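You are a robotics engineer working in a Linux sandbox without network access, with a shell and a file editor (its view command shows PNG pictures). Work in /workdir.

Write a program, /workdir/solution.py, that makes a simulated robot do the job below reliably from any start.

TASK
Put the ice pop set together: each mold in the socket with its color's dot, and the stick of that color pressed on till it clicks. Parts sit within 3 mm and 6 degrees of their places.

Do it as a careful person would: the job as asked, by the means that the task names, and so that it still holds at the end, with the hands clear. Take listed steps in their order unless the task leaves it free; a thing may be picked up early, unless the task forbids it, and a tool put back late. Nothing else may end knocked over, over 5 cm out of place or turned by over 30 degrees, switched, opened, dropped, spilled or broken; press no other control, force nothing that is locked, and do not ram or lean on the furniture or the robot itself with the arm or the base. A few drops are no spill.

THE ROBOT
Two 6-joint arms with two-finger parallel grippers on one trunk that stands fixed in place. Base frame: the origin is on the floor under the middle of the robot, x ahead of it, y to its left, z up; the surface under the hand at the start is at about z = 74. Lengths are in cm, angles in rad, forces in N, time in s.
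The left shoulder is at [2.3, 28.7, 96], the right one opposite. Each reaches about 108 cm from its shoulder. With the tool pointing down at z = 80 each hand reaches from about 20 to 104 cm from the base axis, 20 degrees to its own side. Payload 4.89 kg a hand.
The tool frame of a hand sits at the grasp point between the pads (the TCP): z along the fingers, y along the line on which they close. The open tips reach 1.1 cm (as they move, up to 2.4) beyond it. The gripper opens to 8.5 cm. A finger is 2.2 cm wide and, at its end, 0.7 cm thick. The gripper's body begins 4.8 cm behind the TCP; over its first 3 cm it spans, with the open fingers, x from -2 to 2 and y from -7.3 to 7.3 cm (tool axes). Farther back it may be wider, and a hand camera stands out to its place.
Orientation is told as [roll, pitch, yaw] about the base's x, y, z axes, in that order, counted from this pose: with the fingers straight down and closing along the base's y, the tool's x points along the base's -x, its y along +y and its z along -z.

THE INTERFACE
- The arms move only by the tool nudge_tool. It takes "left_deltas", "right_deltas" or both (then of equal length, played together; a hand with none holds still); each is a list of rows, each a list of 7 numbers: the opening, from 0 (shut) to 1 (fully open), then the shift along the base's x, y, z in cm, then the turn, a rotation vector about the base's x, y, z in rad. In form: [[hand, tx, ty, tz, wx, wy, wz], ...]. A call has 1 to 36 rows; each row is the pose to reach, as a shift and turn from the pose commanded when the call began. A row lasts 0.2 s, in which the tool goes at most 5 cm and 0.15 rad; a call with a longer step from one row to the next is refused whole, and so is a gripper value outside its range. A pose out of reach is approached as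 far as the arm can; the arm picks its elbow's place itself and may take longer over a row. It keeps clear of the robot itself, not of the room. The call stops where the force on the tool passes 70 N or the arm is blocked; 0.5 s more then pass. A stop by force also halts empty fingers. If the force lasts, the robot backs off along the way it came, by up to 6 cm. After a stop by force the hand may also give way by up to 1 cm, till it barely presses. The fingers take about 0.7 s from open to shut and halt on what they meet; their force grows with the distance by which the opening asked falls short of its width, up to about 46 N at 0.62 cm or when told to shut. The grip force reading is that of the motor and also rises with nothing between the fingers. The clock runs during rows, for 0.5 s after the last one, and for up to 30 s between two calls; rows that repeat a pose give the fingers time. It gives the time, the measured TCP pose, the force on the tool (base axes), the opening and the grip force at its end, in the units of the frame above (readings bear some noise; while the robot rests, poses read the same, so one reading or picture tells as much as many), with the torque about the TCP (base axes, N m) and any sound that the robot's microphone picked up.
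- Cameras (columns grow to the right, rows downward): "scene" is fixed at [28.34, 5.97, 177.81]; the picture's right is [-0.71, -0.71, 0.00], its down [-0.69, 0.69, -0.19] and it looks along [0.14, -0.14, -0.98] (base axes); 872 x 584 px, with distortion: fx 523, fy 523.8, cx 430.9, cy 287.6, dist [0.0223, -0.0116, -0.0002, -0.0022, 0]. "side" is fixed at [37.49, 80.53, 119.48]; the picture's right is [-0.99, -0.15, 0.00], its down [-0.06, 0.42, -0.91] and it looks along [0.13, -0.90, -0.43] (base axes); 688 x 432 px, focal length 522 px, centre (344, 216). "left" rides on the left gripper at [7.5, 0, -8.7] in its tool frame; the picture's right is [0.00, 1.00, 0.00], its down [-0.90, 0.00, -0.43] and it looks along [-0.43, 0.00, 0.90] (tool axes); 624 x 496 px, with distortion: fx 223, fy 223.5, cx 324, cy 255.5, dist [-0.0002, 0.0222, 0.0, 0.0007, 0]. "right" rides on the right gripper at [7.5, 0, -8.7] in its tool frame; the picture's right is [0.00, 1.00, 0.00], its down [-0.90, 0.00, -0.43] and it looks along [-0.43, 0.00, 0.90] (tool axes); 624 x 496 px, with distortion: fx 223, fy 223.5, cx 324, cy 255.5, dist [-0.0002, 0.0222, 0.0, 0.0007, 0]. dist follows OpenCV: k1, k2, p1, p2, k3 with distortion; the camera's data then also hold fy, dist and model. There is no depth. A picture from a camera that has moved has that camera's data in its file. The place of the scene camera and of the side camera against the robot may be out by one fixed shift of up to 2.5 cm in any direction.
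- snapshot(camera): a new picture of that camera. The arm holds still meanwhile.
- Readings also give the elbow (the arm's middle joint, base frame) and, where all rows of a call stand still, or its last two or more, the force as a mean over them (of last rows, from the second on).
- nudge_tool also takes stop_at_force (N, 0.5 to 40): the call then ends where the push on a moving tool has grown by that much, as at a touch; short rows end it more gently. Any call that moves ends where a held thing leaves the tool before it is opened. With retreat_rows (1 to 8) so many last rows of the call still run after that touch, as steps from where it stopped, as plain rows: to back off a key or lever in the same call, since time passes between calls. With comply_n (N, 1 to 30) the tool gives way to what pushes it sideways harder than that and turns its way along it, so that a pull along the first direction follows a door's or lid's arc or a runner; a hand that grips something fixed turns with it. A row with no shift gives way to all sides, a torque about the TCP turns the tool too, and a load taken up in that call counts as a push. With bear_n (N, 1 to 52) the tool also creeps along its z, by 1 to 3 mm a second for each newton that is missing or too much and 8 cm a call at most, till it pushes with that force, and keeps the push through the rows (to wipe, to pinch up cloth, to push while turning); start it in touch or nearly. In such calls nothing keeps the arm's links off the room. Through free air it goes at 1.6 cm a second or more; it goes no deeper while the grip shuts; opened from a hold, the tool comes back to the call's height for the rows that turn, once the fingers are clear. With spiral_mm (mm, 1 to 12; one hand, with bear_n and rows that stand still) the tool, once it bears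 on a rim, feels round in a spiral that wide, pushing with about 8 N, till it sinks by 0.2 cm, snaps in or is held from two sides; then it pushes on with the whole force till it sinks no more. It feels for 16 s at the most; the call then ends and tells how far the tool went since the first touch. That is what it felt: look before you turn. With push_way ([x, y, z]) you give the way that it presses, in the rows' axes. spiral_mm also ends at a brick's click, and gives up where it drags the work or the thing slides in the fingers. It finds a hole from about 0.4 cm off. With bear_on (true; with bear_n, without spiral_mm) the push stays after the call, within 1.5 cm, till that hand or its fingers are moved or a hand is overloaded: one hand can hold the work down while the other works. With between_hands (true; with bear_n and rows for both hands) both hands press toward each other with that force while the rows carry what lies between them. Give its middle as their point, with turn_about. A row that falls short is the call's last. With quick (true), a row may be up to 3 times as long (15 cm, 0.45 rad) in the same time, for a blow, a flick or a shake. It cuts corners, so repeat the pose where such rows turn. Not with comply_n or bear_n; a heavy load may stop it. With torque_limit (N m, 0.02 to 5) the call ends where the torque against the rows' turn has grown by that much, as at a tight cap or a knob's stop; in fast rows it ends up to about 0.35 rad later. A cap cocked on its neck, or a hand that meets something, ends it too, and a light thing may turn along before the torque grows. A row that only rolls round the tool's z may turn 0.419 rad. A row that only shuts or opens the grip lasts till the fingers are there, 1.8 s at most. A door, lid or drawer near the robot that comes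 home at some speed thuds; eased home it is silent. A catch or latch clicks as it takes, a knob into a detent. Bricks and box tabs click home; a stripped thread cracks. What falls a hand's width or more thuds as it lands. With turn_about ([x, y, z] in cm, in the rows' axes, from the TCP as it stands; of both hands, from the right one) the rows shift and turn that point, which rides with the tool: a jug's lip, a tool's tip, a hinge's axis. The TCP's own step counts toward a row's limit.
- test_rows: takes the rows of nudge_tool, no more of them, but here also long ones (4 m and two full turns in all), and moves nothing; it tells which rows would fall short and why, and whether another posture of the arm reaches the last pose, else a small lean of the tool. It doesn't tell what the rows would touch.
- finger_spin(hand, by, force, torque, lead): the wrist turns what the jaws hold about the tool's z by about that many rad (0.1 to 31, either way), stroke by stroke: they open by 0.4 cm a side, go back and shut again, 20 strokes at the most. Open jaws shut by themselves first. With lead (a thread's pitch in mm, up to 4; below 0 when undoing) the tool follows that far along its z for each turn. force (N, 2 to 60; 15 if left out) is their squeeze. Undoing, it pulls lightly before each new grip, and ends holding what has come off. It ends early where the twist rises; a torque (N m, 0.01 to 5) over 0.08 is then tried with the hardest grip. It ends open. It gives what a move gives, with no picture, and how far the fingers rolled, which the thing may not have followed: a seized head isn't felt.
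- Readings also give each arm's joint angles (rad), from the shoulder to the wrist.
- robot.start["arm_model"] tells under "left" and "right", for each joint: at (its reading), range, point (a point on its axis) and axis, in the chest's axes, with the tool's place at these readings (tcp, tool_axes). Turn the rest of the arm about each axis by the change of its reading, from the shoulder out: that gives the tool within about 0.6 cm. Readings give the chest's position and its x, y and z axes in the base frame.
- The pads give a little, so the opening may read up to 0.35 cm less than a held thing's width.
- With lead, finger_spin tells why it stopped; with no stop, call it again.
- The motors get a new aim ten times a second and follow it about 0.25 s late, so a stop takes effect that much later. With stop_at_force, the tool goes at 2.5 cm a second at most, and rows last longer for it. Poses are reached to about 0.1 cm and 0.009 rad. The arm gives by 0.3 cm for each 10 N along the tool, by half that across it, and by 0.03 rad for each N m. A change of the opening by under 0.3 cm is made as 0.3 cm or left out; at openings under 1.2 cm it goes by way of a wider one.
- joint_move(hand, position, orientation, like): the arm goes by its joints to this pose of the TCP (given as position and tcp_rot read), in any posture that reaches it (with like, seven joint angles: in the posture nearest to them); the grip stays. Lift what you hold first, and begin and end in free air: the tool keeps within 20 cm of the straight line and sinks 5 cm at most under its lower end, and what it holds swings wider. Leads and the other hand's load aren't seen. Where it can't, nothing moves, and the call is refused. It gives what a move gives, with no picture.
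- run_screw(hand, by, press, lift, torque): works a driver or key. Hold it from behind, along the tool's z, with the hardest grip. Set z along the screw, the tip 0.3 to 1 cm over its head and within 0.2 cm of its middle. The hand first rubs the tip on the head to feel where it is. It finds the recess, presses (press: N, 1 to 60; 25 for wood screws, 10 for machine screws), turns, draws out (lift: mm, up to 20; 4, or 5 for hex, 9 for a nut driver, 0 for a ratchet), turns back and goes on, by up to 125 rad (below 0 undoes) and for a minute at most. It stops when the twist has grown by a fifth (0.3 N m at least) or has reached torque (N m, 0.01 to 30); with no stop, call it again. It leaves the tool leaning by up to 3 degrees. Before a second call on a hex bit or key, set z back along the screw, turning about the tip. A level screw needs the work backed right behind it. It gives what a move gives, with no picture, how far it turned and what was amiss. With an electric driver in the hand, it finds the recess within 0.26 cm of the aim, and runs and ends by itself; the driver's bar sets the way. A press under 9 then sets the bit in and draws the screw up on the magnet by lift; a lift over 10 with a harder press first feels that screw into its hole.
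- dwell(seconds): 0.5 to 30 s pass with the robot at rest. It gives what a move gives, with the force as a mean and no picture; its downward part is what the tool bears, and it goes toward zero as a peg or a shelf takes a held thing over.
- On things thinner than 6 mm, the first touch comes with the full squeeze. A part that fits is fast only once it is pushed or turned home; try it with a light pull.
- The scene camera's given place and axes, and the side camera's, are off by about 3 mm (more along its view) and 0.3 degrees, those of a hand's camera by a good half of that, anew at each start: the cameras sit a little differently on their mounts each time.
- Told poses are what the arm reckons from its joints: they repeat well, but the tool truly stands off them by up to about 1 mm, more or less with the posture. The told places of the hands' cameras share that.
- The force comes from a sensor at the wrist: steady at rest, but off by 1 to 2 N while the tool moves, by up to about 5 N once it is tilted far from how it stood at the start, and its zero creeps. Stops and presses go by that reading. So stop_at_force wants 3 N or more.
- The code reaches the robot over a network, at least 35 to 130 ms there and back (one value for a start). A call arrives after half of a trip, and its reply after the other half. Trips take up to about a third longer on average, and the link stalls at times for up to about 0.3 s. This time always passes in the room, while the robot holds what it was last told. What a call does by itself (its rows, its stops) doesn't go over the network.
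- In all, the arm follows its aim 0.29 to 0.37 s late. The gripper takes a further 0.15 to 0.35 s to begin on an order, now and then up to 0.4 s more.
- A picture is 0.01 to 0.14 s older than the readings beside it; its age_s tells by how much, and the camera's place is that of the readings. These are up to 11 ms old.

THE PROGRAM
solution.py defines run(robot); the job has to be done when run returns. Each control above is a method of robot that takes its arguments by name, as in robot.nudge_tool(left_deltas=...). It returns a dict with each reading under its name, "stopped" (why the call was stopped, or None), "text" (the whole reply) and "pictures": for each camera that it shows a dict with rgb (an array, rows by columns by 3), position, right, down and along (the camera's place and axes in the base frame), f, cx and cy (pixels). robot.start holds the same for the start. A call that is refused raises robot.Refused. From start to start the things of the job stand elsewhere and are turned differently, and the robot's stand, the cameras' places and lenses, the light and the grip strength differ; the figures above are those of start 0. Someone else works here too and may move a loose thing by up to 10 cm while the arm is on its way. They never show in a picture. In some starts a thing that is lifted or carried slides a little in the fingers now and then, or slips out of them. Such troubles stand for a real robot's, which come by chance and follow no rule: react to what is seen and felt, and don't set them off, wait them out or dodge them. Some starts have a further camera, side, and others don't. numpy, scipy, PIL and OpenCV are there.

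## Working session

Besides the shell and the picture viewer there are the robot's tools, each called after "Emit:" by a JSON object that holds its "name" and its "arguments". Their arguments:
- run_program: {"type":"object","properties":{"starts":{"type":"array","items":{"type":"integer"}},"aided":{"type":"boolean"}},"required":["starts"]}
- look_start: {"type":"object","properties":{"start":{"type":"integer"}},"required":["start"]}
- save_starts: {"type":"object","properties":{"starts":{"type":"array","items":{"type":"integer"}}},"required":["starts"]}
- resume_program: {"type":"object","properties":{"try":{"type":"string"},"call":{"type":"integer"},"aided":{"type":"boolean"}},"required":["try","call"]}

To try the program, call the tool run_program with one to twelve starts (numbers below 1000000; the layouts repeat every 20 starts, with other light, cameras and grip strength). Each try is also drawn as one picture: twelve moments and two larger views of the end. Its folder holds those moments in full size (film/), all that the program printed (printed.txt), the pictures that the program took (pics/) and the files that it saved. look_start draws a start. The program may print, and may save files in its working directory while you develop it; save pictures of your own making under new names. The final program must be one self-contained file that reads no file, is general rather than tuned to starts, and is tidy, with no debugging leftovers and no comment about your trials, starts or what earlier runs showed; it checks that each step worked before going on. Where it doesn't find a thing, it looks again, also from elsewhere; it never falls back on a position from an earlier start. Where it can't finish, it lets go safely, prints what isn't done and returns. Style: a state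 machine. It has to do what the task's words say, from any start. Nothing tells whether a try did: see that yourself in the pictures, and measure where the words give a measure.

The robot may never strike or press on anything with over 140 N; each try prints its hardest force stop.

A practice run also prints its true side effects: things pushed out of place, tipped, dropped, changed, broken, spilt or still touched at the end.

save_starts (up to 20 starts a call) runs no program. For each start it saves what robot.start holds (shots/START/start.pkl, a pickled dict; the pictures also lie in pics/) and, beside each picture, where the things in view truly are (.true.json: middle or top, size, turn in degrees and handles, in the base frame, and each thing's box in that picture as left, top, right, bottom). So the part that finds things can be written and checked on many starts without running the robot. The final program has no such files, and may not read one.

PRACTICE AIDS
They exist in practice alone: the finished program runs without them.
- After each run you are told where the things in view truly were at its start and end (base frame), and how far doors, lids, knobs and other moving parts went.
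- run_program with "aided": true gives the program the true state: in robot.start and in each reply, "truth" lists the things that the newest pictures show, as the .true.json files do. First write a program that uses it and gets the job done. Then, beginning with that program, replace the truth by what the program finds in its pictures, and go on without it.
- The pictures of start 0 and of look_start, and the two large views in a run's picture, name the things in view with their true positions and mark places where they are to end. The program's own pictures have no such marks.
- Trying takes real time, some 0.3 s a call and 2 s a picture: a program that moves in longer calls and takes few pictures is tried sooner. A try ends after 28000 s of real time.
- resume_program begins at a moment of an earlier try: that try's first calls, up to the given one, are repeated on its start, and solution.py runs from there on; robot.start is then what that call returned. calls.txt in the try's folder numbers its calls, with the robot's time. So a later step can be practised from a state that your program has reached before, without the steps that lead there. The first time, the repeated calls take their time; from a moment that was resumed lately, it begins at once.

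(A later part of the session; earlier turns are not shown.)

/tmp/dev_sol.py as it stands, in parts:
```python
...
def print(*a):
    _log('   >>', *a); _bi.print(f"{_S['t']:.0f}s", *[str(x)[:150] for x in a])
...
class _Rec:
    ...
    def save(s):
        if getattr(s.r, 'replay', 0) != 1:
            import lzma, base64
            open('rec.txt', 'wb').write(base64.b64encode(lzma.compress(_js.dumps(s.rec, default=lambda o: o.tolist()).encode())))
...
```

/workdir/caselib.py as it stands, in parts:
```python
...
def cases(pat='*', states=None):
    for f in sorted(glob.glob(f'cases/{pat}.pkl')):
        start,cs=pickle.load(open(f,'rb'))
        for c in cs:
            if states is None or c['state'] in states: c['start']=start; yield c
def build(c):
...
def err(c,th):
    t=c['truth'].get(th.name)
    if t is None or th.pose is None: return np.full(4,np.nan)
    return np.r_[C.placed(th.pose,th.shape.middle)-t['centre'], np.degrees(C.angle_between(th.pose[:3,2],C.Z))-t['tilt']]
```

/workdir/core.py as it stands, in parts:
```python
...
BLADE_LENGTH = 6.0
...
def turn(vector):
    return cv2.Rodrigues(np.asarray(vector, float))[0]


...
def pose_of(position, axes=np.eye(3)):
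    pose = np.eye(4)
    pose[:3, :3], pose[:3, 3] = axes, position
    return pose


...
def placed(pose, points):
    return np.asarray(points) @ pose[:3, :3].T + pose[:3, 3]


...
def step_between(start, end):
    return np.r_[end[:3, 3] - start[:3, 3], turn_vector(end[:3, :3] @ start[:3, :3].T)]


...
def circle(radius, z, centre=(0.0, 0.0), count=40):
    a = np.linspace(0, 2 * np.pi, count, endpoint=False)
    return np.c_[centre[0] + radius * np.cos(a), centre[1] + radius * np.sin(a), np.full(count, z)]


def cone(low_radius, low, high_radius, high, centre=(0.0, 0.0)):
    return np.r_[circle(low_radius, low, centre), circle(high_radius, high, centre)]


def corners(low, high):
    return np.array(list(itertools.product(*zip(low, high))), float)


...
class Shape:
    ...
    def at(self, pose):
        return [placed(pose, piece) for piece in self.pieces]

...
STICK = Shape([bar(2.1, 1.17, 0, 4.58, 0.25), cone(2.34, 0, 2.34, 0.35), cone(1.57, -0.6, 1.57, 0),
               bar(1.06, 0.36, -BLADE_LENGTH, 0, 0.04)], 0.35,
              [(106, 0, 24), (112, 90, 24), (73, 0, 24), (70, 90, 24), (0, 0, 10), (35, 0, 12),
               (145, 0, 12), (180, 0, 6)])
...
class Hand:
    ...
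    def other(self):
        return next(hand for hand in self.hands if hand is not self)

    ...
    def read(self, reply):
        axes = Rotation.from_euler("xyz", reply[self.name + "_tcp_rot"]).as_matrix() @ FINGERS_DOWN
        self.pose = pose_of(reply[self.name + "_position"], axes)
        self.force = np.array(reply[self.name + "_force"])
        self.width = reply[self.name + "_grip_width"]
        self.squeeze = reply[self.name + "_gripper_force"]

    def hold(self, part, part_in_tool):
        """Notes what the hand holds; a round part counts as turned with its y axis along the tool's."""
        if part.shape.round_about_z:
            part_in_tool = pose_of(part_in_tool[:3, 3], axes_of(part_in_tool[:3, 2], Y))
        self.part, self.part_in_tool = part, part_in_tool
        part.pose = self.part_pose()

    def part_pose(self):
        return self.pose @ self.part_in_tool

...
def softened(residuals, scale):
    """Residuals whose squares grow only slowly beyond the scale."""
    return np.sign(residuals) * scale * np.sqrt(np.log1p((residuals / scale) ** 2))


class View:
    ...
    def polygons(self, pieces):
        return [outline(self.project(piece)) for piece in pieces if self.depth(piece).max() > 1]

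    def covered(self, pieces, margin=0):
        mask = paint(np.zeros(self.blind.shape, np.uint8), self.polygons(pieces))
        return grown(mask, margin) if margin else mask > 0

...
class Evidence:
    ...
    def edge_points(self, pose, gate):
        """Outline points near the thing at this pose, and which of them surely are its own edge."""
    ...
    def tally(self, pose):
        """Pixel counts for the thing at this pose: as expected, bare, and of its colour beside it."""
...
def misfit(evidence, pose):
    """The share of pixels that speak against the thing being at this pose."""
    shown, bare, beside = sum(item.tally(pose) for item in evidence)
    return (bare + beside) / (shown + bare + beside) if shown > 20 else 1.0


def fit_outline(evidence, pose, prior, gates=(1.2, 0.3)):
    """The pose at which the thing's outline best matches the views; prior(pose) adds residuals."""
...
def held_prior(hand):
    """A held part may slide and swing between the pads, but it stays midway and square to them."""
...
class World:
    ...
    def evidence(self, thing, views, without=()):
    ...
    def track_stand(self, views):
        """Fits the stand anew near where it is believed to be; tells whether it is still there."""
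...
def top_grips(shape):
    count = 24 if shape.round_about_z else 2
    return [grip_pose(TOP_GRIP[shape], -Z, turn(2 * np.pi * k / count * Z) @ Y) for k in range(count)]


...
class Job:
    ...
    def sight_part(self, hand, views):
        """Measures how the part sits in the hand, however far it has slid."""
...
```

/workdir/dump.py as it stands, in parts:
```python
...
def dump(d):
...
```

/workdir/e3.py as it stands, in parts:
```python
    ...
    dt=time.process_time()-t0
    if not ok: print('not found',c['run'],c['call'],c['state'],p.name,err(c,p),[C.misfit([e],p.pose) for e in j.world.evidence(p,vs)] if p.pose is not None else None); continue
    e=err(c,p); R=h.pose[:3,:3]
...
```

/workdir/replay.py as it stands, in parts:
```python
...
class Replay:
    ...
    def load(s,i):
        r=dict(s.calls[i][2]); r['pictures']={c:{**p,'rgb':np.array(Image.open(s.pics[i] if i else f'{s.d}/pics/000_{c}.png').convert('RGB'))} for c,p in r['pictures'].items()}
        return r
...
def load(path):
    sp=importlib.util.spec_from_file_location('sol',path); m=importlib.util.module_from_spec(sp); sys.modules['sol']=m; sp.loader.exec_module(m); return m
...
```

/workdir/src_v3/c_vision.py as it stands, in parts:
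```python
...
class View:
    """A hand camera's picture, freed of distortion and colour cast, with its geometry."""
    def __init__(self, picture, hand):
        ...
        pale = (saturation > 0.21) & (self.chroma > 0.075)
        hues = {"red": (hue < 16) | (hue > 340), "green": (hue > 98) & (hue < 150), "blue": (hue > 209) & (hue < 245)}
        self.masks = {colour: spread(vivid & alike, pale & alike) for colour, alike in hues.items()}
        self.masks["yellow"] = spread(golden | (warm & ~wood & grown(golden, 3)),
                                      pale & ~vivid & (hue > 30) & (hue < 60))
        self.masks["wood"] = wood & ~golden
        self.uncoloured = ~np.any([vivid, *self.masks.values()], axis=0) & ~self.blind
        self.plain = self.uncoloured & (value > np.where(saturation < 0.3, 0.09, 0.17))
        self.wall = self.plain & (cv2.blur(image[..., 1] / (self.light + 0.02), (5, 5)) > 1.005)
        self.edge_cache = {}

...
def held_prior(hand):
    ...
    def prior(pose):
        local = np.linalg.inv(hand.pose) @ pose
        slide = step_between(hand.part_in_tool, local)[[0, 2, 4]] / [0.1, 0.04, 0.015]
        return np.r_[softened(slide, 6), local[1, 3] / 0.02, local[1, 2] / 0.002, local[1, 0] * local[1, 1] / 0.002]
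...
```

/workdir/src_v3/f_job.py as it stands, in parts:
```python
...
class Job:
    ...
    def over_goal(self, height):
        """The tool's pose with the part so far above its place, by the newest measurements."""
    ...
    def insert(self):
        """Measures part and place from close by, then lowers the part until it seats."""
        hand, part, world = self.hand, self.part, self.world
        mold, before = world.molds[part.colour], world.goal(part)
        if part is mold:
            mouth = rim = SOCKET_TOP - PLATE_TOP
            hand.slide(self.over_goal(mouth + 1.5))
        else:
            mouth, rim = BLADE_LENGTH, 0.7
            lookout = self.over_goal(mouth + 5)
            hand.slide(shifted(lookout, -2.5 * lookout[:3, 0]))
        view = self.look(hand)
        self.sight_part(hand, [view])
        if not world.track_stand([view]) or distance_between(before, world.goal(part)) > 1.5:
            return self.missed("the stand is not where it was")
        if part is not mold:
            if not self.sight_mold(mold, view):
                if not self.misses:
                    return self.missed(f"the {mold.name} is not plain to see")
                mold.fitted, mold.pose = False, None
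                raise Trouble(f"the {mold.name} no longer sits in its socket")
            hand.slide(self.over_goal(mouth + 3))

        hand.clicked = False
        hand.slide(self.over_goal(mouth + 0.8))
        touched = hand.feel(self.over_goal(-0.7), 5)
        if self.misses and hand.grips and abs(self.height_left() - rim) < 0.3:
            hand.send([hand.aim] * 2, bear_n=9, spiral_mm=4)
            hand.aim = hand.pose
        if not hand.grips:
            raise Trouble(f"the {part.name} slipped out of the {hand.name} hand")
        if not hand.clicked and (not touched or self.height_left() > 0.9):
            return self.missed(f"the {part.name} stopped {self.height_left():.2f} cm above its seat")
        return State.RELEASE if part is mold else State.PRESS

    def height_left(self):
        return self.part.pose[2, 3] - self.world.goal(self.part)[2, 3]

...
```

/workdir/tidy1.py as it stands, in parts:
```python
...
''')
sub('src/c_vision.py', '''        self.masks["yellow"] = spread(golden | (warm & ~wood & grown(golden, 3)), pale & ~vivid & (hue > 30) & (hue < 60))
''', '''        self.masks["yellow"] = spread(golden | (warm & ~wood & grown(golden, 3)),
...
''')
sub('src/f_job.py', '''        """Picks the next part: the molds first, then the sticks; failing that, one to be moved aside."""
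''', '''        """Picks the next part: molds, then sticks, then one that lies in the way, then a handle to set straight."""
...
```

```bash
cd /workdir && python3 - <<'E'
import json,pickle,numpy as np, core as C
from scipy.spatial.transform import Rotation
start,cs=pickle.load(open('cases/021_start200.pkl','rb'))
c=[c for c in cs if c['state']=='insert' and c['part']=='green stick'][0]
r=json.load(open('runs/022_start200/start.txt'))
c=dict(c); c['run']='runs/022_start200'; c['call']=195; c['cam']='left'; c['pic']=r['pictures']['left']; c['file']='runs/020_start200/pics/228_left.png'
c['truth']={t['name'].replace('ice pop ',''):t for t in r['truth']}
pit=np.linalg.inv(C.top_grips(C.STICK)[0])
for n in ('left','right'):
    pose=C.pose_of(r[n+'_position'],Rotation.from_euler('xyz',r[n+'_tcp_rot']).as_matrix()@C.FINGERS_DOWN)
    c['hands'][n]=dict(c['hands'][n],pose=pose,width=r[n+'_grip_width'],part='green stick' if n=='left' else None,pit=pit if n=='left' else None)
pickle.dump((start,[c]),open('cases/022_start200.pkl','wb'))
E
cat > e9.py <<'E'
# held-part regression: every carry/insert view, started from the nominal grip
from caselib import *
import sys,time,collections
from multiprocessing import Pool
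def one(c):
    j,h,v=build(c); p=h.part
    if p is None: return None
    nominal=np.linalg.inv(C.top_grips(p.shape)[0])
    h.hold(p,nominal); j.world.track_stand([v]); t0=time.process_time()
    try: j.sight_part(h,[v])
    except C.Trouble: return (c['run'][5:],c['call'],c['state'],p.name,None,None,None,None,0)
    t=c['truth'].get(p.name); tl=None
    if t: tl=(np.array(t['centre'])-h.pose[:3,3])@h.pose[:3,:3]-C.placed(nominal,p.shape.middle)
    e=err(c,p); e[:3]=e[:3]@h.pose[:3,:3]
    l=h.part_in_tool
    return (c['run'][5:],c['call'],c['state'],p.name,e,tl,np.r_[l[:3,3]-nominal[:3,3],np.degrees(l[0,2])],C.misfit(j.world.evidence(p,[v]),p.pose),time.process_time()-t0)
if __name__=='__main__':
    cs=list(cases(sys.argv[1],('carry','insert')))
    with Pool(2) as P: R=[r for r in P.map(one,cs,8) if r]
    pickle.dump(R,open(sys.argv[2],'wb'))
    for kind in ('mold','stick'):
        rs=[r for r in R if kind in r[3]]
        for r in rs:
            if r[4] is None: print('NOT FOUND',r[:4]); continue
            tr=r[5] is not None
            if (tr and (np.abs(r[4][:3]).max()>0.3 or abs(r[4][3])>3)) or r[7]>0.05 or (not tr and (np.abs(r[6][:3]).max()>0.6 or abs(r[6][3])>4)):
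                print(*r[:4],'err',r[4],'true slide',r[5],'est',r[6],'misfit %.3f'%r[7])
        E=np.array([r[4] for r in rs if r[4] is not None and r[5] is not None])
        print(kind,len(rs),len(E),'mean',E.mean(0),'std',E.std(0),'cpu',np.mean([r[8] for r in rs]))
E
time python3 e9.py '*' /tmp/held0.pkl
```

```text
011_start17 68 insert red mold err [-0.07  0.01 -0.02  3.02] true slide [-0.15  0.08 -0.05] est [-0.17  0.08 -0.07 -0.63] misfit 0.001
011_start43 124 insert yellow mold err [-0.02  0.07 -0.02  3.35] true slide [-0.31  0.    0.  ] est [-0.32  0.06 -0.01 -0.17] misfit 0.002
019_start112 84 carry yellow mold err [nan nan nan nan] true slide None est [0.12 0.04 0.72 1.28] misfit 0.002
019_start112 86 insert yellow mold err [nan nan nan nan] true slide None est [0.17 0.02 0.89 0.68] misfit 0.008
021_start200 40 insert red mold err [-0.03  0.13 -0.31  0.17] true slide [ 0.19 -0.08  1.23] est [0.14 0.03 0.93 0.22] misfit 0.006
021_start200 76 carry yellow mold err [ 0.12 -0.19 -0.3  -0.43] true slide [0.1  0.08 0.38] est [ 0.2  -0.09  0.07  0.27] misfit 0.001
mold 312 151 mean [-0.04  0.   -0.15 -0.12] std [0.1  0.06 0.06 0.73] cpu 0.019732227512820427
012_start16 161 carry green stick err [ 0.08  0.13 -0.81 -0.13] true slide [-0.02 -0.09  0.89] est [0.07 0.04 0.08 0.75] misfit 0.001
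012_start16 163 insert green stick err [ 0.08  0.09 -0.81  0.18] true slide [-0.   -0.05  0.88] est [0.08 0.04 0.07 0.42] misfit 0.001
012_start17 165 insert green stick err [ 0.04 -0.01 -0.3  -0.61] true slide [-0.3  -0.05  0.39] est [-0.23 -0.06  0.09  2.39] misfit 0.012
012_start19 126 carry red stick err [-0.01  0.01 -0.37  1.51] true slide [-0.03  0.01  0.42] est [-0.01  0.02  0.05  2.51] misfit 0.004
012_start19 128 insert red stick err [ 0.05  0.03 -0.34 -1.53] true slide [-0.07 -0.01  0.43] est [0.   0.02 0.09 1.94] misfit 0.001
012_start19 245 carry blue stick err [-0.35  0.02 -0.06 -1.45] true slide [ 0.01 -0.06  0.02] est [-0.35 -0.04 -0.04 -0.38] misfit 0.009
016_start12 167 carry green stick err [-0.14 -0.02 -0.24  0.19] true slide [-0.01 -0.    0.2 ] est [-0.15 -0.02 -0.04 -0.27] misfit 0.125
NOT FOUND ('016_start2', 227, 'carry', 'yellow stick')
016_start2 231 insert yellow stick err [-0.14 -0.07 -0.07 -3.1 ] true slide [-0.06  0.08 -0.11] est [-0.23  0.01 -0.18 -2.54] misfit 0.010
016_start5 167 carry green stick err [-0.17  0.07  0.04  0.39] true slide [ 0.03  0.01 -0.15] est [-0.16  0.08 -0.11 -1.48] misfit 0.135
016_start9 215 carry yellow stick err [-0.04 -0.09 -0.16  0.44] true slide [-0.04 -0.01  0.11] est [-0.08 -0.1  -0.05 -0.53] misfit 0.131
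016_start9 217 insert yellow stick err [ 0.03 -0.05 -0.15  1.64] true slide [-0.07 -0.04  0.16] est [-0.07 -0.09  0.01 -1.9 ] misfit 0.115
017_start103 176 carry green stick err [nan nan nan nan] true slide None est [ 0.28 -0.02  0.04  0.28] misfit 0.082
017_start103 178 insert green stick err [nan nan nan nan] true slide None est [ 0.3  -0.01  0.08 -0.78] misfit 0.077
017_start104 169 carry green stick err [nan nan nan nan] true slide None est [-0.12  0.02 -0.06 -0.6 ] misfit 0.076
017_start104 171 insert green stick err [nan nan nan nan] true slide None est [-0.14  0.01 -0.06 -1.  ] misfit 0.085
017_start107 171 carry green stick err [nan nan nan nan] true slide None est [-0.1   0.01 -0.05 -0.43] misfit 0.110
017_start107 173 insert green stick err [nan nan nan nan] true slide None est [-0.26  0.   -0.09 21.43] misfit 0.069
021_start200 126 carry red stick err [-0.11  0.14 -0.42  0.16] true slide [-0.01 -0.08  0.4 ] est [-0.12  0.05 -0.02 -0.28] misfit 0.004
021_start200 128 insert red stick err [-0.09  0.14 -0.39  0.13] true slide [-0.08 -0.11  0.37] est [-0.17  0.03 -0.02 -0.11] misfit 0.002
021_start207 163 carry green stick err [-0.61 -0.03 -0.12 20.99] true slide [ 0.04  0.   -0.02] est [-0.3  -0.03 -0.09 21.72] misfit 0.053
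021_start207 165 insert green stick err [-0.16 -0.04 -0.05 -1.43] true slide [ 0.02 -0.01  0.04] est [-0.12 -0.05 -0.01  1.44] misfit 0.135
021_start207 171 carry green stick err [-0.16  0.04 -0.01 -2.05] true slide [ 0.08 -0.07  0.02] est [-0.07 -0.03  0.01  1.76] misfit 0.171
021_start207 173 insert green stick err [-0.16  0.   -0.06 -2.15] true slide [ 0.01 -0.05  0.06] est [-0.13 -0.05  0.    1.52] misfit 0.133
021_start207 179 carry green stick err [-0.18  0.02 -0.07 -0.5 ] true slide [ 0.11 -0.03  0.07] est [-0.07 -0.02  0.    0.07] misfit 0.208
021_start207 181 insert green stick err [-0.13  0.01 -0.03 -2.01] true slide [-0.02 -0.06  0.03] est [-0.13 -0.05  0.    1.69] misfit 0.144
021_start207 187 carry green stick err [-0.15  0.07  0.04 -0.92] true slide [ 0.06 -0.1  -0.04] est [-0.08 -0.03  0.    0.3 ] misfit 0.211
021_start207 189 insert green stick err [-0.18 -0.   -0.04 -2.93] true slide [ 0.04 -0.03  0.04] est [-0.11 -0.03  0.01  1.9 ] misfit 0.141
021_start207 224 carry green stick err [-0.08  0.09  0.06  0.5 ] true slide [ 0.12  0.   -0.13] est [ 0.03  0.1  -0.07 -0.5 ] misfit 0.077
021_start207 226 insert green stick err [-0.13  0.16  0.09  0.16] true slide [ 0.19 -0.04 -0.17] est [ 0.06  0.12 -0.08 -0.43] misfit 0.074
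022_start200 195 insert green stick err [ 0.1   0.1  -1.29 -0.83] true slide [ 0.1  -0.05  1.38] est [0.21 0.05 0.09 0.8 ] misfit 0.021
stick 318 155 mean [-0.08  0.   -0.11  0.1 ] std [0.11 0.06 0.16 2.06] cpu 0.041008792786163525
real	0m30.898s
user	0m58.320s
sys	0m1.688s
```

```bash
cd /workdir && cat > e8.py <<'E'
from caselib import *
import sys, cv2
tiles=[]
for spec in sys.argv[1:]:
  run,call=spec.split(':')
  for c in cases(run,('carry','insert')):
    if c['call']!=int(call): continue
    j,h,v=build(c); p=h.part
    h.hold(p,np.linalg.inv(C.top_grips(p.shape)[0]))
    j.world.track_stand([v]); s0=h.part_pose()
    ev=j.world.evidence(p,[v]); print(spec,c['truth'].get(p.name), h.width)
    for pitch,drop in ((0, 0), (0, 1.0), (0.55, 0)):
        s=h.pose@C.pose_of(drop*C.Z,C.turn(pitch*C.Y))@h.part_in_tool
        q=C.fit_outline(ev,s,C.held_prior(h)); l=np.linalg.inv(h.pose)@q
        print(' ',pitch,drop,'start',ev[0].tally(s),'fit',ev[0].tally(q),round(C.misfit(ev,q),3),l[:3,3],np.degrees(l[:2,2]))
    try: j.sight_part(h,[v])
    except C.Trouble: print('not found')
    im=np.array(Image.open(c['file']).convert('RGB')); S=3; x0,y0=264,200
    def big(a): return cv2.resize(a[y0:y0+170,x0:x0+120],None,fx=S,fy=S,interpolation=cv2.INTER_NEAREST)
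    a=big(im).copy()
    for poly in v.polygons(p.shape.at(p.pose)): cv2.polylines(a,[np.round(((poly-(x0,y0))+.5)*S).astype(np.int32)],True,(255,0,255),1)
    m=np.zeros_like(im); m[v.plain]=(120,120,120); m[v.masks[p.colour]]=(0,110,0); m[ev[0].own]=(0,255,0); m[v.blind]=(0,0,90)
    b=big(m).copy()
    pts,cl=ev[0].edge_points(s0,1.2)
    for q,k in zip(pts,cl): cv2.circle(b,tuple(np.round((q-(x0,y0)+.5)*S).astype(int).tolist()),1,(255,0,0) if k else (255,255,255),-1)
    tiles.append(np.vstack([a,b]))
Image.fromarray(np.hstack(tiles)).save('v/a.png')
E
python3 e8.py 022_start200:195 012_start16:163 021_start200:128 016_start2:227
```

```text
022_start200:195 {'name': 'green ice pop stick', 'centre': [58.3, -14.9, 92.2], 'size': [4.7, 4.7, 10.6], 'yaw': 94.0, 'tilt': 1, 'foot_top_z': [86.9, 97.5]} 1.19
  0 0 start [1976.   36.  219.] fit [2242.   40.    8.] 0.021 [0.21 0.05 3.19] [0.8  0.01]
  0 1.0 start [2227.    1.   17.] fit [2242.   40.    8.] 0.021 [0.21 0.05 3.19] [0.8  0.01]
  0.55 0 start [2207.  510.   58.] fit [2242.   40.    8.] 0.021 [0.21 0.05 3.19] [0.8  0.01]
012_start16:163 {'name': 'green ice pop stick', 'centre': [36.3, 11.2, 92.7], 'yaw': 135.0, 'tilt': 0} 1.2
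  0 0 start [2462.    9.   55.] fit [2566.    1.    1.] 0.001 [0.08 0.04 3.17] [0.42 0.01]
  0 1.0 start [2473.   70.   69.] fit [2566.    1.    1.] 0.001 [0.08 0.04 3.17] [0.42 0.01]
  0.55 0 start [2484.  731.   90.] fit [2566.    1.    1.] 0.001 [0.08 0.04 3.17] [0.42 0.01]
021_start200:128 {'name': 'red ice pop stick', 'centre': [57.8, -8.6, 93.2], 'yaw': 94.0, 'tilt': 0} 1.19
  0 0 start [2518.   41.    0.] fit [2462.    0.    4.] 0.002 [-0.17  0.03  3.08] [-0.11  0.02]
  0 1.0 start [2199.  244.  283.] fit [2462.    0.    4.] 0.002 [-0.17  0.03  3.08] [-0.08  0.01]
  0.55 0 start [2398. 1020.  109.] fit [2462.    0.    4.] 0.002 [-0.17  0.03  3.08] [-0.11  0.02]
016_start2:227 {'name': 'yellow ice pop stick', 'centre': [62.1, -10.3, 95.5], 'yaw': 81.0, 'tilt': 0} 1.2
  0 0 start [2504.  167. 1229.] fit [2477.   22. 1190.] 0.329 [-0.21  0.03  2.92] [-3.09  0.03]
  0 1.0 start [2372.  428. 1190.] fit [2476.   22. 1190.] 0.329 [-0.21  0.03  2.92] [-3.06  0.02]
  0.55 0 start [2717. 1141.  949.] fit [2478.   26. 1190.] 0.329 [-0.21  0.03  2.93] [-3.24  0.03]
not found
```

View /workdir/v/a.png

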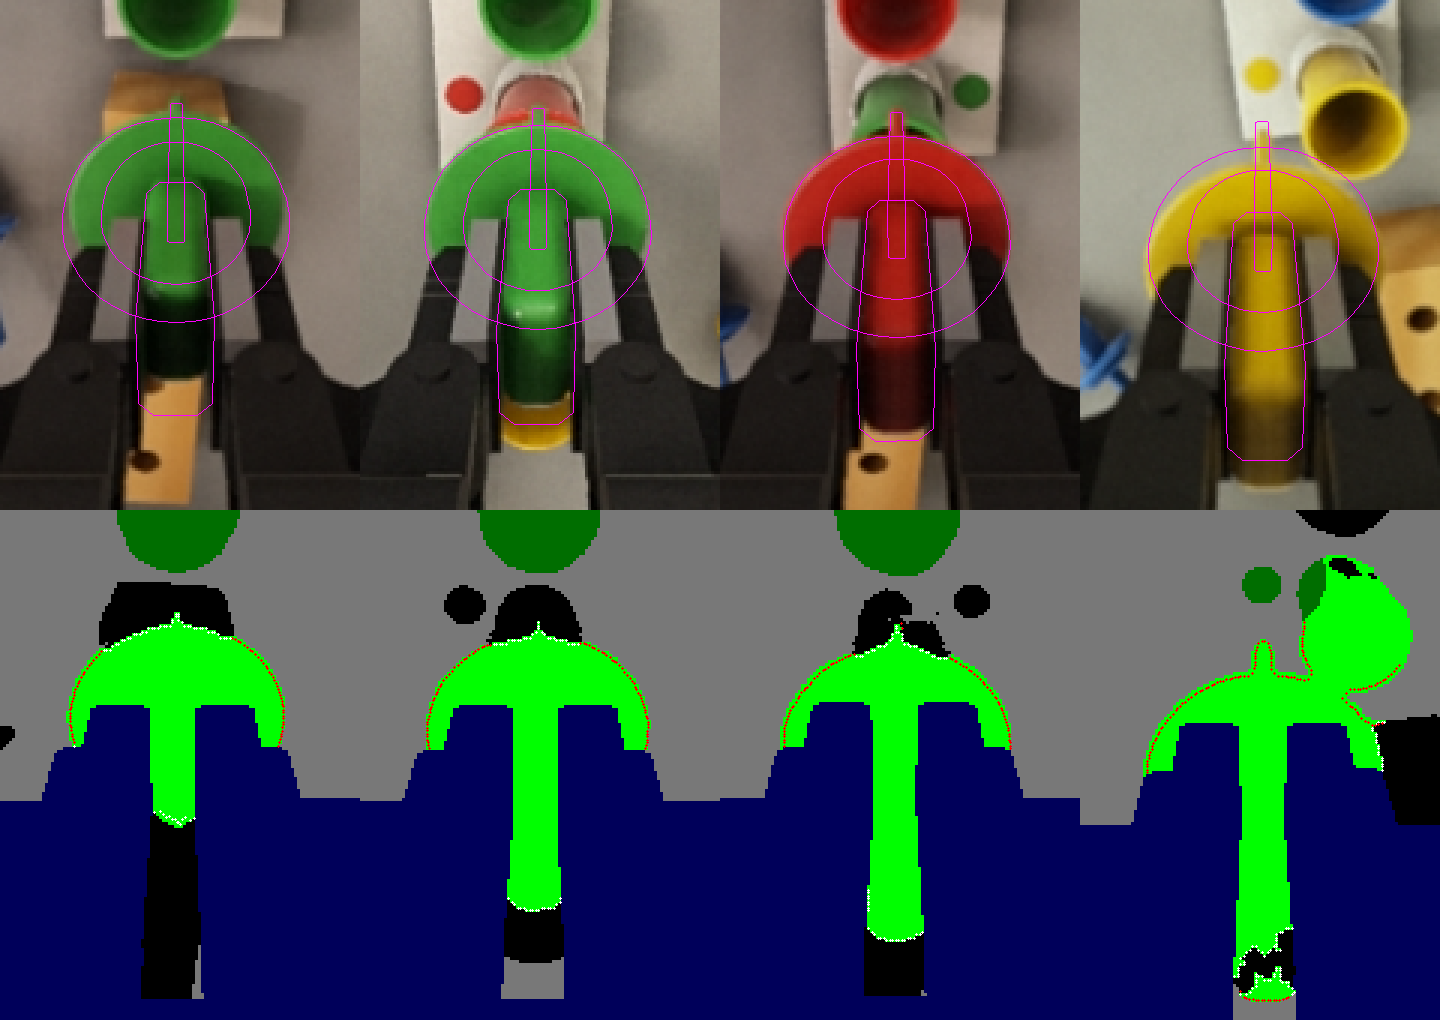

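```bash
cd /workdir && cat > e10.py <<'E'
from caselib import *
import sys,time,itertools
from multiprocessing import Pool
VAR=[(sx,sz,sp,soft,throat) for sx,sz,sp,soft in ((.1,.04,.015,6),(.1,.08,.015,6),(.1,.15,.015,6),(.1,.3,.015,6),(.1,.04,.015,2),(.1,.08,.015,2),(.1,.15,.015,3),(.06,.15,.01,6),(.1,.15,.008,6)) for throat in (0,1)]
def one(c):
    t=c['truth'].get(c['part'])
    if not t or (c['run'].endswith('016_start2') and c['call']==227): return None
    j,h,v=build(c); p=h.part
    if p is None: return None
    nominal=np.linalg.inv(C.top_grips(p.shape)[0]); h.hold(p,nominal); j.world.track_stand([v]); plain=v.plain.copy()
    tl=(np.array(t['centre'])-h.pose[:3,3])@h.pose[:3,:3]-C.placed(nominal,p.shape.middle)
    out=[]
    for sx,sz,sp,soft,throat in VAR:
        def held_prior(hand):
            def prior(pose):
                local=np.linalg.inv(hand.pose)@pose
                slide=C.step_between(hand.part_in_tool,local)[[0,2,4]]/[sx,sz,sp]
                return np.r_[C.softened(slide[[0,2]],6),C.softened(slide[[1]],soft),local[1,3]/0.02,local[1,2]/0.002,local[1,0]*local[1,1]/0.002]
            return prior
        C.held_prior=held_prior; v.plain=plain.copy()
        if throat and h.width<2: v.plain&=~v.covered([C.placed(h.pose,C.corners((-1.1,-1,-4.8),(1.1,1,1)))])
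        h.hold(p,nominal)
        try: j.sight_part(h,[v]); e=err(c,p); e[:3]=e[:3]@h.pose[:3,:3]; e=np.r_[e,C.misfit(j.world.evidence(p,[v]),p.pose)]
        except C.Trouble: e=np.full(5,np.nan)
        out.append(e)
    return c['run'][5:],c['call'],p.name,tl,np.array(out)
if __name__=='__main__':
    cs=list(cases('*',('carry','insert')))
    with Pool(2) as P: R=[r for r in P.map(one,cs,8) if r]
    pickle.dump(R,open('/tmp/e10.pkl','wb'))
    for kind in ('mold','stick'):
        rs=[r for r in R if kind in r[2]]; E=np.array([r[4] for r in rs]); slid=np.array([r[3][2]>0.35 for r in rs])
        print(kind,len(rs),slid.sum())
        for k,var in enumerate(VAR):
            if kind=='mold' and var[-1]: continue
            e=E[:,k]; print(var,'nan',np.isnan(e[:,0]).sum(),'mean',np.nanmean(e[~slid,:4],0),'std',np.nanstd(e[~slid,:4],0),'max',np.nanmax(abs(e[~slid]),0),'slid z',e[slid,2][-9:])
E
time python3 e10.py
```

```text
mold 151 3
(0.1, 0.04, 0.015, 6, 0) nan 0 mean [-0.04  0.   -0.15 -0.12] std [0.1  0.06 0.06 0.74] max [0.25 0.15 0.29 3.35 0.03] slid z [-0.28 -0.31 -0.3 ]
(0.1, 0.08, 0.015, 6, 0) nan 0 mean [-0.02  0.   -0.18 -0.17] std [0.1  0.06 0.06 0.64] max [0.19 0.15 0.32 3.23 0.03] slid z [-0.27 -0.29 -0.27]
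(0.1, 0.15, 0.015, 6, 0) nan 0 mean [-0.01  0.   -0.19 -0.15] std [0.1  0.06 0.06 0.6 ] max [0.19 0.15 0.35 3.16 0.03] slid z [-0.25 -0.27 -0.26]
(0.1, 0.3, 0.015, 6, 0) nan 0 mean [-0.    0.   -0.2  -0.14] std [0.1  0.06 0.06 0.59] max [0.19 0.15 0.36 3.13 0.03] slid z [-0.22 -0.24 -0.26]
(0.1, 0.04, 0.015, 2, 0) nan 0 mean [-0.02  0.   -0.17 -0.15] std [0.1  0.06 0.06 0.65] max [0.2  0.15 0.32 3.35 0.03] slid z [-0.2  -0.23 -0.28]
(0.1, 0.08, 0.015, 2, 0) nan 0 mean [-0.01  0.   -0.19 -0.16] std [0.1  0.06 0.06 0.61] max [0.19 0.15 0.34 3.22 0.03] slid z [-0.2  -0.23 -0.27]
(0.1, 0.15, 0.015, 3, 0) nan 0 mean [-0.01  0.   -0.19 -0.15] std [0.1  0.06 0.06 0.59] max [0.19 0.15 0.35 3.16 0.03] slid z [-0.21 -0.24 -0.26]
(0.06, 0.15, 0.01, 6, 0) nan 0 mean [-0.01  0.   -0.19 -0.18] std [0.1  0.06 0.06 0.62] max [0.18 0.15 0.34 3.66 0.03] slid z [-0.23 -0.26 -0.26]
(0.1, 0.15, 0.008, 6, 0) nan 0 mean [-0.01  0.   -0.19 -0.2 ] std [0.1  0.06 0.06 0.59] max [0.19 0.15 0.33 3.17 0.03] slid z [-0.24 -0.27 -0.26]
stick 155 9
(0.1, 0.04, 0.015, 6, 0) nan 0 mean [-0.09 -0.   -0.08  0.11] std [0.11 0.06 0.08 2.12] max [ 0.61  0.17  0.29 20.99  0.21] slid z [-0.81 -0.81 -0.27 -0.3  -0.37 -0.34 -0.42 -0.39 -1.29]
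(0.1, 0.04, 0.015, 6, 1) nan 0 mean [-0.08 -0.   -0.09  0.12] std [0.09 0.06 0.09 1.14] max [0.33 0.17 0.5  3.63 0.13] slid z [-0.81 -0.81 -0.36 -0.4  -0.42 -0.42 -0.42 -0.39 -1.29]
(0.1, 0.08, 0.015, 6, 0) nan 0 mean [-0.07 -0.   -0.17 -0.15] std [0.1  0.06 0.08 2.01] max [ 0.54  0.18  0.4  22.41  0.21] slid z [-0.64 -0.66 -0.21 -0.23 -0.31 -0.29 -0.44 -0.42 -0.6 ]
(0.1, 0.08, 0.015, 6, 1) nan 0 mean [-0.04 -0.   -0.25 -0.15] std [0.09 0.06 0.08 0.77] max [0.26 0.18 0.57 3.47 0.13] slid z [-0.64 -0.66 -0.37 -0.4  -0.42 -0.41 -0.44 -0.42 -0.6 ]
(0.1, 0.15, 0.015, 6, 0) nan 0 mean [-0.06 -0.   -0.22  0.04] std [0.1  0.06 0.1  2.07] max [ 0.5   0.18  0.51 23.39  0.21] slid z [-0.52 -0.54 -0.18 -0.2  -0.27 -0.27 -0.47 -0.46 -0.48]
(0.1, 0.15, 0.015, 6, 1) nan 0 mean [-0.   -0.   -0.36 -0.22] std [0.09 0.06 0.07 0.71] max [0.21 0.18 0.61 3.58 0.13] slid z [-0.52 -0.54 -0.38 -0.41 -0.42 -0.41 -0.47 -0.46 -0.48]
(0.1, 0.3, 0.015, 6, 0) nan 0 mean [-0.06 -0.   -0.24  0.2 ] std [0.1  0.06 0.11 2.13] max [ 0.48  0.18  0.61 24.1   0.21] slid z [-0.45 -0.48 -0.17 -0.19 -0.26 -0.24 -0.49 -0.48 -0.41]
(0.1, 0.3, 0.015, 6, 1) nan 0 mean [ 0.02 -0.   -0.42 -0.25] std [0.09 0.06 0.08 0.69] max [0.2  0.18 0.66 3.45 0.13] slid z [-0.45 -0.48 -0.38 -0.42 -0.42 -0.4  -0.49 -0.48 -0.41]
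(0.1, 0.04, 0.015, 2, 0) nan 0 mean [-0.06 -0.   -0.21 -0.01] std [0.1  0.06 0.11 2.13] max [ 0.48  0.18  0.59 24.    0.21] slid z [-0.49 -0.52 -0.2  -0.23 -0.34 -0.29 -0.42 -0.39 -0.39]
(0.1, 0.04, 0.015, 2, 1) nan 0 mean [ 0.01 -0.   -0.39 -0.23] std [0.09 0.06 0.08 0.71] max [0.2  0.18 0.67 3.63 0.13] slid z [-0.49 -0.52 -0.36 -0.4  -0.42 -0.42 -0.42 -0.39 -0.39]
(0.1, 0.08, 0.015, 2, 0) nan 0 mean [-0.06 -0.   -0.22  0.04] std [0.1  0.06 0.1  2.13] max [ 0.48  0.18  0.6  24.03  0.21] slid z [-0.48 -0.52 -0.19 -0.21 -0.29 -0.28 -0.45 -0.43 -0.39]
(0.1, 0.08, 0.015, 2, 1) nan 0 mean [ 0.01 -0.   -0.4  -0.24] std [0.09 0.06 0.08 0.69] max [0.2  0.18 0.67 3.47 0.13] slid z [-0.48 -0.52 -0.37 -0.4  -0.42 -0.41 -0.45 -0.43 -0.39]
(0.1, 0.15, 0.015, 3, 0) nan 0 mean [-0.06 -0.   -0.23  0.09] std [0.1  0.06 0.1  2.11] max [ 0.49  0.18  0.57 23.83  0.21] slid z [-0.49 -0.52 -0.18 -0.2  -0.27 -0.26 -0.47 -0.46 -0.41]
(0.1, 0.15, 0.015, 3, 1) nan 0 mean [ 0.01 -0.   -0.39 -0.23] std [0.09 0.06 0.08 0.7 ] max [0.2  0.18 0.65 3.57 0.14] slid z [-0.49 -0.52 -0.38 -0.41 -0.42 -0.41 -0.47 -0.46 -0.41]
(0.06, 0.15, 0.01, 6, 0) nan 0 mean [-0.05 -0.   -0.21 -0.22] std [0.09 0.06 0.1  0.64] max [0.33 0.18 0.54 2.89 0.21] slid z [-0.52 -0.54 -0.17 -0.19 -0.24 -0.23 -0.5  -0.5  -0.48]
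(0.06, 0.15, 0.01, 6, 1) nan 0 mean [-0.   -0.   -0.37 -0.27] std [0.08 0.06 0.09 0.65] max [0.2  0.18 0.62 2.7  0.13] slid z [-0.52 -0.54 -0.41 -0.45 -0.42 -0.4  -0.5  -0.5  -0.48]
(0.1, 0.15, 0.008, 6, 0) nan 0 mean [-0.06 -0.   -0.2  -0.25] std [0.1  0.06 0.1  0.64] max [0.34 0.18 0.49 2.87 0.21] slid z [-0.52 -0.54 -0.12 -0.14 -0.22 -0.22 -0.48 -0.46 -0.48]
(0.1, 0.15, 0.008, 6, 1) nan 0 mean [-0.   -0.   -0.36 -0.28] std [0.09 0.06 0.07 0.66] max [0.22 0.18 0.62 2.77 0.13] slid z [-0.52 -0.54 -0.37 -0.4  -0.42 -0.41 -0.48 -0.46 -0.48]
real	1m39.045s
user	3m7.603s
sys	0m1.080s
```

```bash
cd /workdir && cat > e10.py <<'E'
from caselib import *
import sys,time,itertools
from multiprocessing import Pool
VAR=[(bl,r,th,sz) for bl,r,th,sz in ((0,2.34,.35,.25),(.5,2.34,.35,.25),(.8,2.34,.35,.25),(.5,2.37,.35,.25),(.5,2.35,.45,.25),(.5,2.37,.35,.15),(0,2.41,.35,.25),(0,2.41,.35,.15))]
OD=C.outline_distance
def one(c):
    t=c['truth'].get(c['part'])
    if not t or (c['run'].endswith('016_start2') and c['call']==227): return None
    j,h,v=build(c); p=h.part
    if p is None: return None
    nominal=np.linalg.inv(C.top_grips(p.shape)[0]); h.hold(p,nominal); j.world.track_stand([v])
    tl=(np.array(t['centre'])-h.pose[:3,3])@h.pose[:3,:3]-C.placed(nominal,p.shape.middle)
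    if h.width<2: v.plain&=~v.covered([C.placed(h.pose,C.corners((-1.1,-1,-4.8),(1.1,1,1)))])
    out=[]
    for bl,r,th,sz in VAR:
        def held_prior(hand):
            def prior(pose):
                local=np.linalg.inv(hand.pose)@pose
                slide=C.step_between(hand.part_in_tool,local)[[0,2,4]]/[.1,sz,.012]
                return np.r_[C.softened(slide,6),local[1,3]/0.02,local[1,2]/0.002,local[1,0]*local[1,1]/0.002]
            return prior
        C.held_prior=held_prior; C.outline_distance=lambda a,b: OD(a,b)-bl
        C.STICK.pieces[1]=C.cone(r,0,r,th)
        h.hold(p,nominal)
        try: j.sight_part(h,[v]); e=err(c,p); e[:3]=e[:3]@h.pose[:3,:3]; e=np.r_[e,C.misfit(j.world.evidence(p,[v]),p.pose)]
        except C.Trouble: e=np.full(5,np.nan)
        out.append(e)
    return c['run'][5:],c['call'],p.name,tl,np.array(out)
if __name__=='__main__':
    cs=list(cases('*',('carry','insert')))
    with Pool(2) as P: R=[r for r in P.map(one,cs,8) if r]
    pickle.dump(R,open('/tmp/e10.pkl','wb'))
    for kind in ('mold','stick'):
        rs=[r for r in R if kind in r[2]]; E=np.array([r[4] for r in rs]); slid=np.array([r[3][2]>0.35 for r in rs])
        print(kind,len(rs),slid.sum())
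        for k,var in enumerate(VAR[:3] if kind=='mold' else VAR):
            e=E[:,k]; print(var,'nan',np.isnan(e[:,0]).sum(),'mean',np.nanmean(e[~slid,:4],0),'std',np.nanstd(e[~slid,:4],0),'max',np.nanmax(abs(e[~slid]),0),'slid z',e[slid,2][-9:])
        for col in C.COLOURS: print(col, np.nanmean([r[4][1,:4] for r in rs if col in r[2]],0))
E
time python3 e10.py
```

```text
mold 151 3
(0, 2.34, 0.35, 0.25) nan 0 mean [-0.01  0.   -0.2  -0.16] std [0.1  0.06 0.06 0.59] max [0.19 0.15 0.35 3.15 0.03] slid z [-0.22 -0.25 -0.26]
(0.5, 2.34, 0.35, 0.25) nan 0 mean [-0.12  0.   -0.05 -0.17] std [0.1  0.06 0.06 0.63] max [0.31 0.15 0.21 3.21 0.02] slid z [-0.06 -0.09 -0.11]
(0.8, 2.34, 0.35, 0.25) nan 0 mean [-0.18  0.    0.03 -0.15] std [0.1  0.06 0.06 0.66] max [0.38 0.15 0.18 3.23 0.03] slid z [ 0.04  0.01 -0.02]
red [-0.13  0.01 -0.04 -0.22]
green [-0.16  0.02 -0.05 -0.2 ]
yellow [-0.06 -0.01 -0.11 -0.  ]
blue [-0.11 -0.02 -0.02 -0.28]
stick 155 9
(0, 2.34, 0.35, 0.25) nan 0 mean [ 0.01 -0.   -0.41 -0.27] std [0.09 0.06 0.08 0.65] max [0.19 0.18 0.65 2.73 0.13] slid z [-0.47 -0.5  -0.38 -0.41 -0.42 -0.4  -0.49 -0.48 -0.43]
(0.5, 2.34, 0.35, 0.25) nan 0 mean [-0.07 -0.   -0.3  -0.24] std [0.09 0.06 0.08 0.64] max [0.27 0.18 0.57 2.73 0.15] slid z [-0.33 -0.36 -0.26 -0.3  -0.3  -0.28 -0.37 -0.37 -0.27]
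(0.8, 2.34, 0.35, 0.25) nan 0 mean [-0.12 -0.   -0.23 -0.22] std [0.09 0.06 0.08 0.64] max [0.32 0.18 0.53 2.73 0.16] slid z [-0.25 -0.28 -0.19 -0.23 -0.23 -0.2  -0.3  -0.3  -0.17]
(0.5, 2.37, 0.35, 0.25) nan 0 mean [-0.15 -0.   -0.18 -0.27] std [0.09 0.06 0.08 0.65] max [0.35 0.18 0.5  2.73 0.15] slid z [-0.2  -0.23 -0.14 -0.17 -0.18 -0.15 -0.26 -0.24 -0.12]
(0.5, 2.35, 0.45, 0.25) nan 0 mean [-0.11 -0.   -0.23 -0.26] std [0.09 0.06 0.09 0.65] max [0.31 0.18 0.54 2.71 0.15] slid z [-0.25 -0.27 -0.21 -0.25 -0.23 -0.2  -0.31 -0.31 -0.15]
(0.5, 2.37, 0.35, 0.15) nan 0 mean [-0.16 -0.   -0.15 -0.27] std [0.09 0.06 0.08 0.65] max [0.37 0.18 0.46 2.64 0.15] slid z [-0.27 -0.3  -0.17 -0.21 -0.22 -0.18 -0.28 -0.27 -0.17]
(0, 2.41, 0.35, 0.25) nan 0 mean [-0.18 -0.   -0.13 -0.27] std [0.09 0.06 0.09 0.69] max [0.38 0.18 0.49 2.74 0.13] slid z [-0.16 -0.19 -0.09 -0.13 -0.14 -0.11 -0.21 -0.19 -0.08]
(0, 2.41, 0.35, 0.15) nan 0 mean [-0.18 -0.   -0.11 -0.26] std [0.09 0.06 0.08 0.7 ] max [0.4  0.18 0.46 2.65 0.14] slid z [-0.23 -0.26 -0.13 -0.17 -0.18 -0.14 -0.25 -0.22 -0.13]
red [-0.11  0.04 -0.3  -0.25]
green [-0.08  0.02 -0.28 -0.33]
yellow [-0.04 -0.04 -0.31 -0.08]
blue [-0.05 -0.02 -0.3  -0.25]
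real	0m47.295s
user	1m30.882s
sys	0m0.693s
```

```bash
cd /workdir && grep -h ">> insert" runs/01[1-9]*/log.txt | sort | uniq -c; python3 - <<'E'
import re,glob,numpy as np
out={'mold':[],'stick':[]}
for f in sorted(glob.glob('runs/01[1-9]*/log.txt')+glob.glob('runs/021*/log.txt')):
    L=open(f).read().split('\n')
    for i,l in enumerate(L):
        m=re.search(r'\] insert \w+ w [\d.]+ F \[([^\]]*)\] (\w+) (mold|stick): \[([^\]]*)\] tilt (\d+)(?: err \[([^\]]*)\])?',l)
        if m and '>> insert' not in L[i-1]:
            z=float(m[4].split()[2]); ez=float(m[6].split()[2]) if m[6] else np.nan
            out[m[3]].append((z-(79.05 if m[3]=='mold' else 82.59),ez,float(m[1].split()[2]),'heard' in L[i-1]))
for k,v in out.items():
    v=np.array(v,float); print(k,len(v),'believed height pct',np.percentile(v[:,0],[0,5,25,50,75,95,100]).round(2),'true',np.nanpercentile(v[:,0]-v[:,1],[0,5,25,50,75,95,100]).round(2),'force',np.percentile(v[:,2],[0,50,100]),'clicked',v[:,3].mean())
    print(np.sort(v[:,0]).round(2)[-25:])
E
```

```text
      1    >> insert: the red mold slipped out of the right hand
      1    >> insert: the red stick stopped 0.97 cm above its seat
      1    >> insert: the yellow mold no longer sits in its socket
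      1    >> insert: the yellow mold slipped out of the left hand
      1    >> insert: the yellow mold stopped 2.64 cm above its seat
mold 168 believed height pct [-0.41  0.06  0.11  0.16  0.2   0.27  4.28] true [-0.05  0.05  0.05  0.05  0.05  0.05  0.05] force [-0.9  0.5  8.1] clicked 0.0
[0.22 0.22 0.22 0.22 0.23 0.23 0.23 0.24 0.24 0.24 0.25 0.25 0.25 0.25
 0.26 0.26 0.27 0.27 0.27 0.27 0.28 0.31 0.35 3.59 4.28]
stick 167 believed height pct [ 0.1   0.22  0.27  0.32  0.37  0.52 10.99] true [ 0.11  0.11  0.11  0.21  0.21  0.21 10.81] force [-0.1  1.6 10.1] clicked 0.0
[ 0.41  0.41  0.42  0.42  0.42  0.42  0.43  0.44  0.44  0.46  0.47  0.49
  0.5   0.5   0.51  0.52  0.52  0.53  0.53  0.54  0.57  0.59  0.7   0.86
 10.99]
```

```bash
cd /workdir && cat > e11.py <<'E'
# hand-over regression: both views, from the belief before them
from caselib import *
import sys
from multiprocessing import Pool
def one(pair):
    a,b=pair
    j,h,v1=build(a); p=h.part
    if p is None: return None
    v2=C.View({**b['pic'],'rgb':np.array(Image.open(b['file']).convert('RGB'))},h.other)
    b['truth']={**a['truth'],**b['truth']}
    try: j.sight_part(h,[v1,v2])
    except C.Trouble: return a['run'],a['call'],p.name,None,None
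    e=err(b,p); e[:3]=e[:3]@h.other.pose[:3,:3]
    return a['run'],a['call'],p.name,e,C.misfit(j.world.evidence(p,[v1,v2]),p.pose)
if __name__=='__main__':
    cs=list(cases('*',('hand_over',))); pairs=[(a,b) for a,b in zip(cs,cs[1:]) if b['call']==a['call']+1 and a['run']==b['run']]
    with Pool(2) as P: R=[r for r in P.map(one,pairs,4) if r]
    for r in R:
        if r[3] is None or np.abs(r[3][:3]).max()>0.35 or abs(r[3][3])>3 or r[4]>0.06: print(*r)
    for kind in ('mold','stick'):
        E=np.array([r[3] for r in R if kind in r[2] and r[3] is not None]); print(kind,len(E),np.isfinite(E[:,0]).sum(),np.nanmean(E,0),np.nanstd(E,0))
E
echo before; python3 e11.py
cat > tidy2.py <<'E'
def sub(path, old, new):
    s = open(path).read()
    assert s.count(old) == 1, (path, old, s.count(old))
    open(path, 'w').write(s.replace(old, new))
sub('src/c_vision.py', '''        self.wall = self.plain &''', '''        if hand.part is not None and hand.width < 2:
            # Glare on a handle between the fingers is as grey as the table.
            self.plain &= ~self.covered([placed(hand.pose, corners((-1.1, -1, -4.8), (1.1, 1, 1)))])
        self.wall = self.plain &''')
sub('src/c_vision.py', '/ [0.1, 0.04, 0.015]', '/ [0.1, 0.25, 0.012]')
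sub('src/f_job.py', 'mouth, rim = BLADE_LENGTH, 0.7', 'mouth, rim = BLADE_LENGTH, 0.9')
sub('src/f_job.py', 'hand.slide(self.over_goal(mouth + 1.5))', 'hand.slide(self.over_goal(mouth + 1.7))')
sub('src/f_job.py', 'hand.slide(self.over_goal(mouth + 0.8))', 'hand.slide(self.over_goal(mouth + 1.2))')
sub('src/f_job.py', 'abs(self.height_left() - rim) < 0.3', 'abs(self.height_left() - rim) < 0.6')
sub('src/f_job.py', 'self.height_left() > 0.9', 'self.height_left() > 1.4')
E
python3 tidy2.py && ./mk.sh && echo after && python3 e11.py && python3 e9.py '*' /tmp/held1.pkl | awk '!/^0/ || /misfit 0\.(0[5-9]|[1-9])/ || /nan/' | cut -c1-170
```

```text
before
runs/011_start17 56 red mold [0.05 0.   0.11 3.36] 0.02303318217807529
runs/011_start43 112 yellow mold [ 0.31  0.02 -0.03  5.49] 0.004448210124973522
runs/012_start16 116 red stick [-0.19  0.04  0.01 -3.05] 0.02582890639311229
runs/019_start111 189 yellow stick [nan nan nan nan] 0.14823529411764705
runs/021_start200 117 red stick [ 0.02 -0.13 -0.08  0.38] 0.0614081524616199
mold 4 2 [0.18 0.01 0.04 4.43] [0.13 0.01 0.07 1.06]
stick 149 70 [-0.02 -0.    0.04  0.05] [0.1  0.06 0.1  0.77]
after
runs/011_start17 56 red mold [0.06 0.   0.1  3.51] 0.02370519359241434
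runs/011_start43 112 yellow mold [ 0.27  0.02 -0.06  4.49] 0.004234148406901662
runs/012_start16 116 red stick [-0.23  0.04  0.01 -3.18] 0.026248164464023494
runs/019_start111 189 yellow stick [nan nan nan nan] 0.14823529411764705
runs/021_start200 117 red stick [ 0.04 -0.13 -0.08  0.48] 0.06323060573857599
mold 4 2 [0.17 0.01 0.02 4.  ] [0.11 0.01 0.08 0.49]
stick 149 70 [-0.02 -0.    0.04  0.07] [0.12 0.06 0.1  0.81]
019_start112 84 carry yellow mold err [nan nan nan nan] true slide None est [0.1  0.04 0.79 0.88] misfit 0.002
019_start112 86 insert yellow mold err [nan nan nan nan] true slide None est [0.17 0.02 0.93 0.39] misfit 0.008
mold 312 151 mean [-0.01  0.   -0.2  -0.17] std [0.1  0.06 0.06 0.58] cpu 0.02158963459935886
016_start12 167 carry green stick err [-0.06 -0.02 -0.49  0.24] true slide [-0.01 -0.    0.2 ] est [-0.07 -0.03 -0.29 -0.  ] misfit 0.124
NOT FOUND ('016_start2', 227, 'carry', 'yellow stick')
016_start5 167 carry green stick err [-0.06  0.07 -0.36 -0.73] true slide [ 0.03  0.01 -0.15] est [-0.03  0.08 -0.51 -0.05] misfit 0.134
016_start9 215 carry yellow stick err [ 0.01 -0.09 -0.32  0.16] true slide [-0.04 -0.01  0.11] est [-0.03 -0.1  -0.21 -0.1 ] misfit 0.131
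016_start9 217 insert yellow stick err [ 0.1  -0.04 -0.39  1.75] true slide [-0.07 -0.04  0.16] est [ 0.01 -0.08 -0.23 -2.02] misfit 0.122
017_start101 202 insert yellow stick err [nan nan nan nan] true slide None est [ 0.31 -0.03 -0.97 -0.01] misfit 0.002
017_start102 217 carry yellow stick err [nan nan nan nan] true slide None est [ 0.08 -0.08 -0.84 -0.12] misfit 0.008
017_start102 219 insert yellow stick err [nan nan nan nan] true slide None est [ 0.15 -0.05 -0.91 -0.15] misfit 0.005
017_start103 176 carry green stick err [nan nan nan nan] true slide None est [ 0.25 -0.02  0.13 -0.36] misfit 0.077
017_start103 178 insert green stick err [nan nan nan nan] true slide None est [ 0.26 -0.01  0.17 -1.21] misfit 0.070
019_start110 186 carry green stick err [nan nan nan nan] true slide None est [ 0.01  0.09 -0.85  0.34] misfit 0.001
019_start110 188 insert green stick err [nan nan nan nan] true slide None est [ 0.06  0.08 -0.88  0.28] misfit 0.001
019_start110 258 carry blue stick err [nan nan nan nan] true slide None est [-0.12  0.06 -0.62 -0.2 ] misfit 0.000
stick 318 155 mean [ 0.01  0.   -0.41 -0.25] std [0.09 0.06 0.07 0.66] cpu 0.03103752751886784
```

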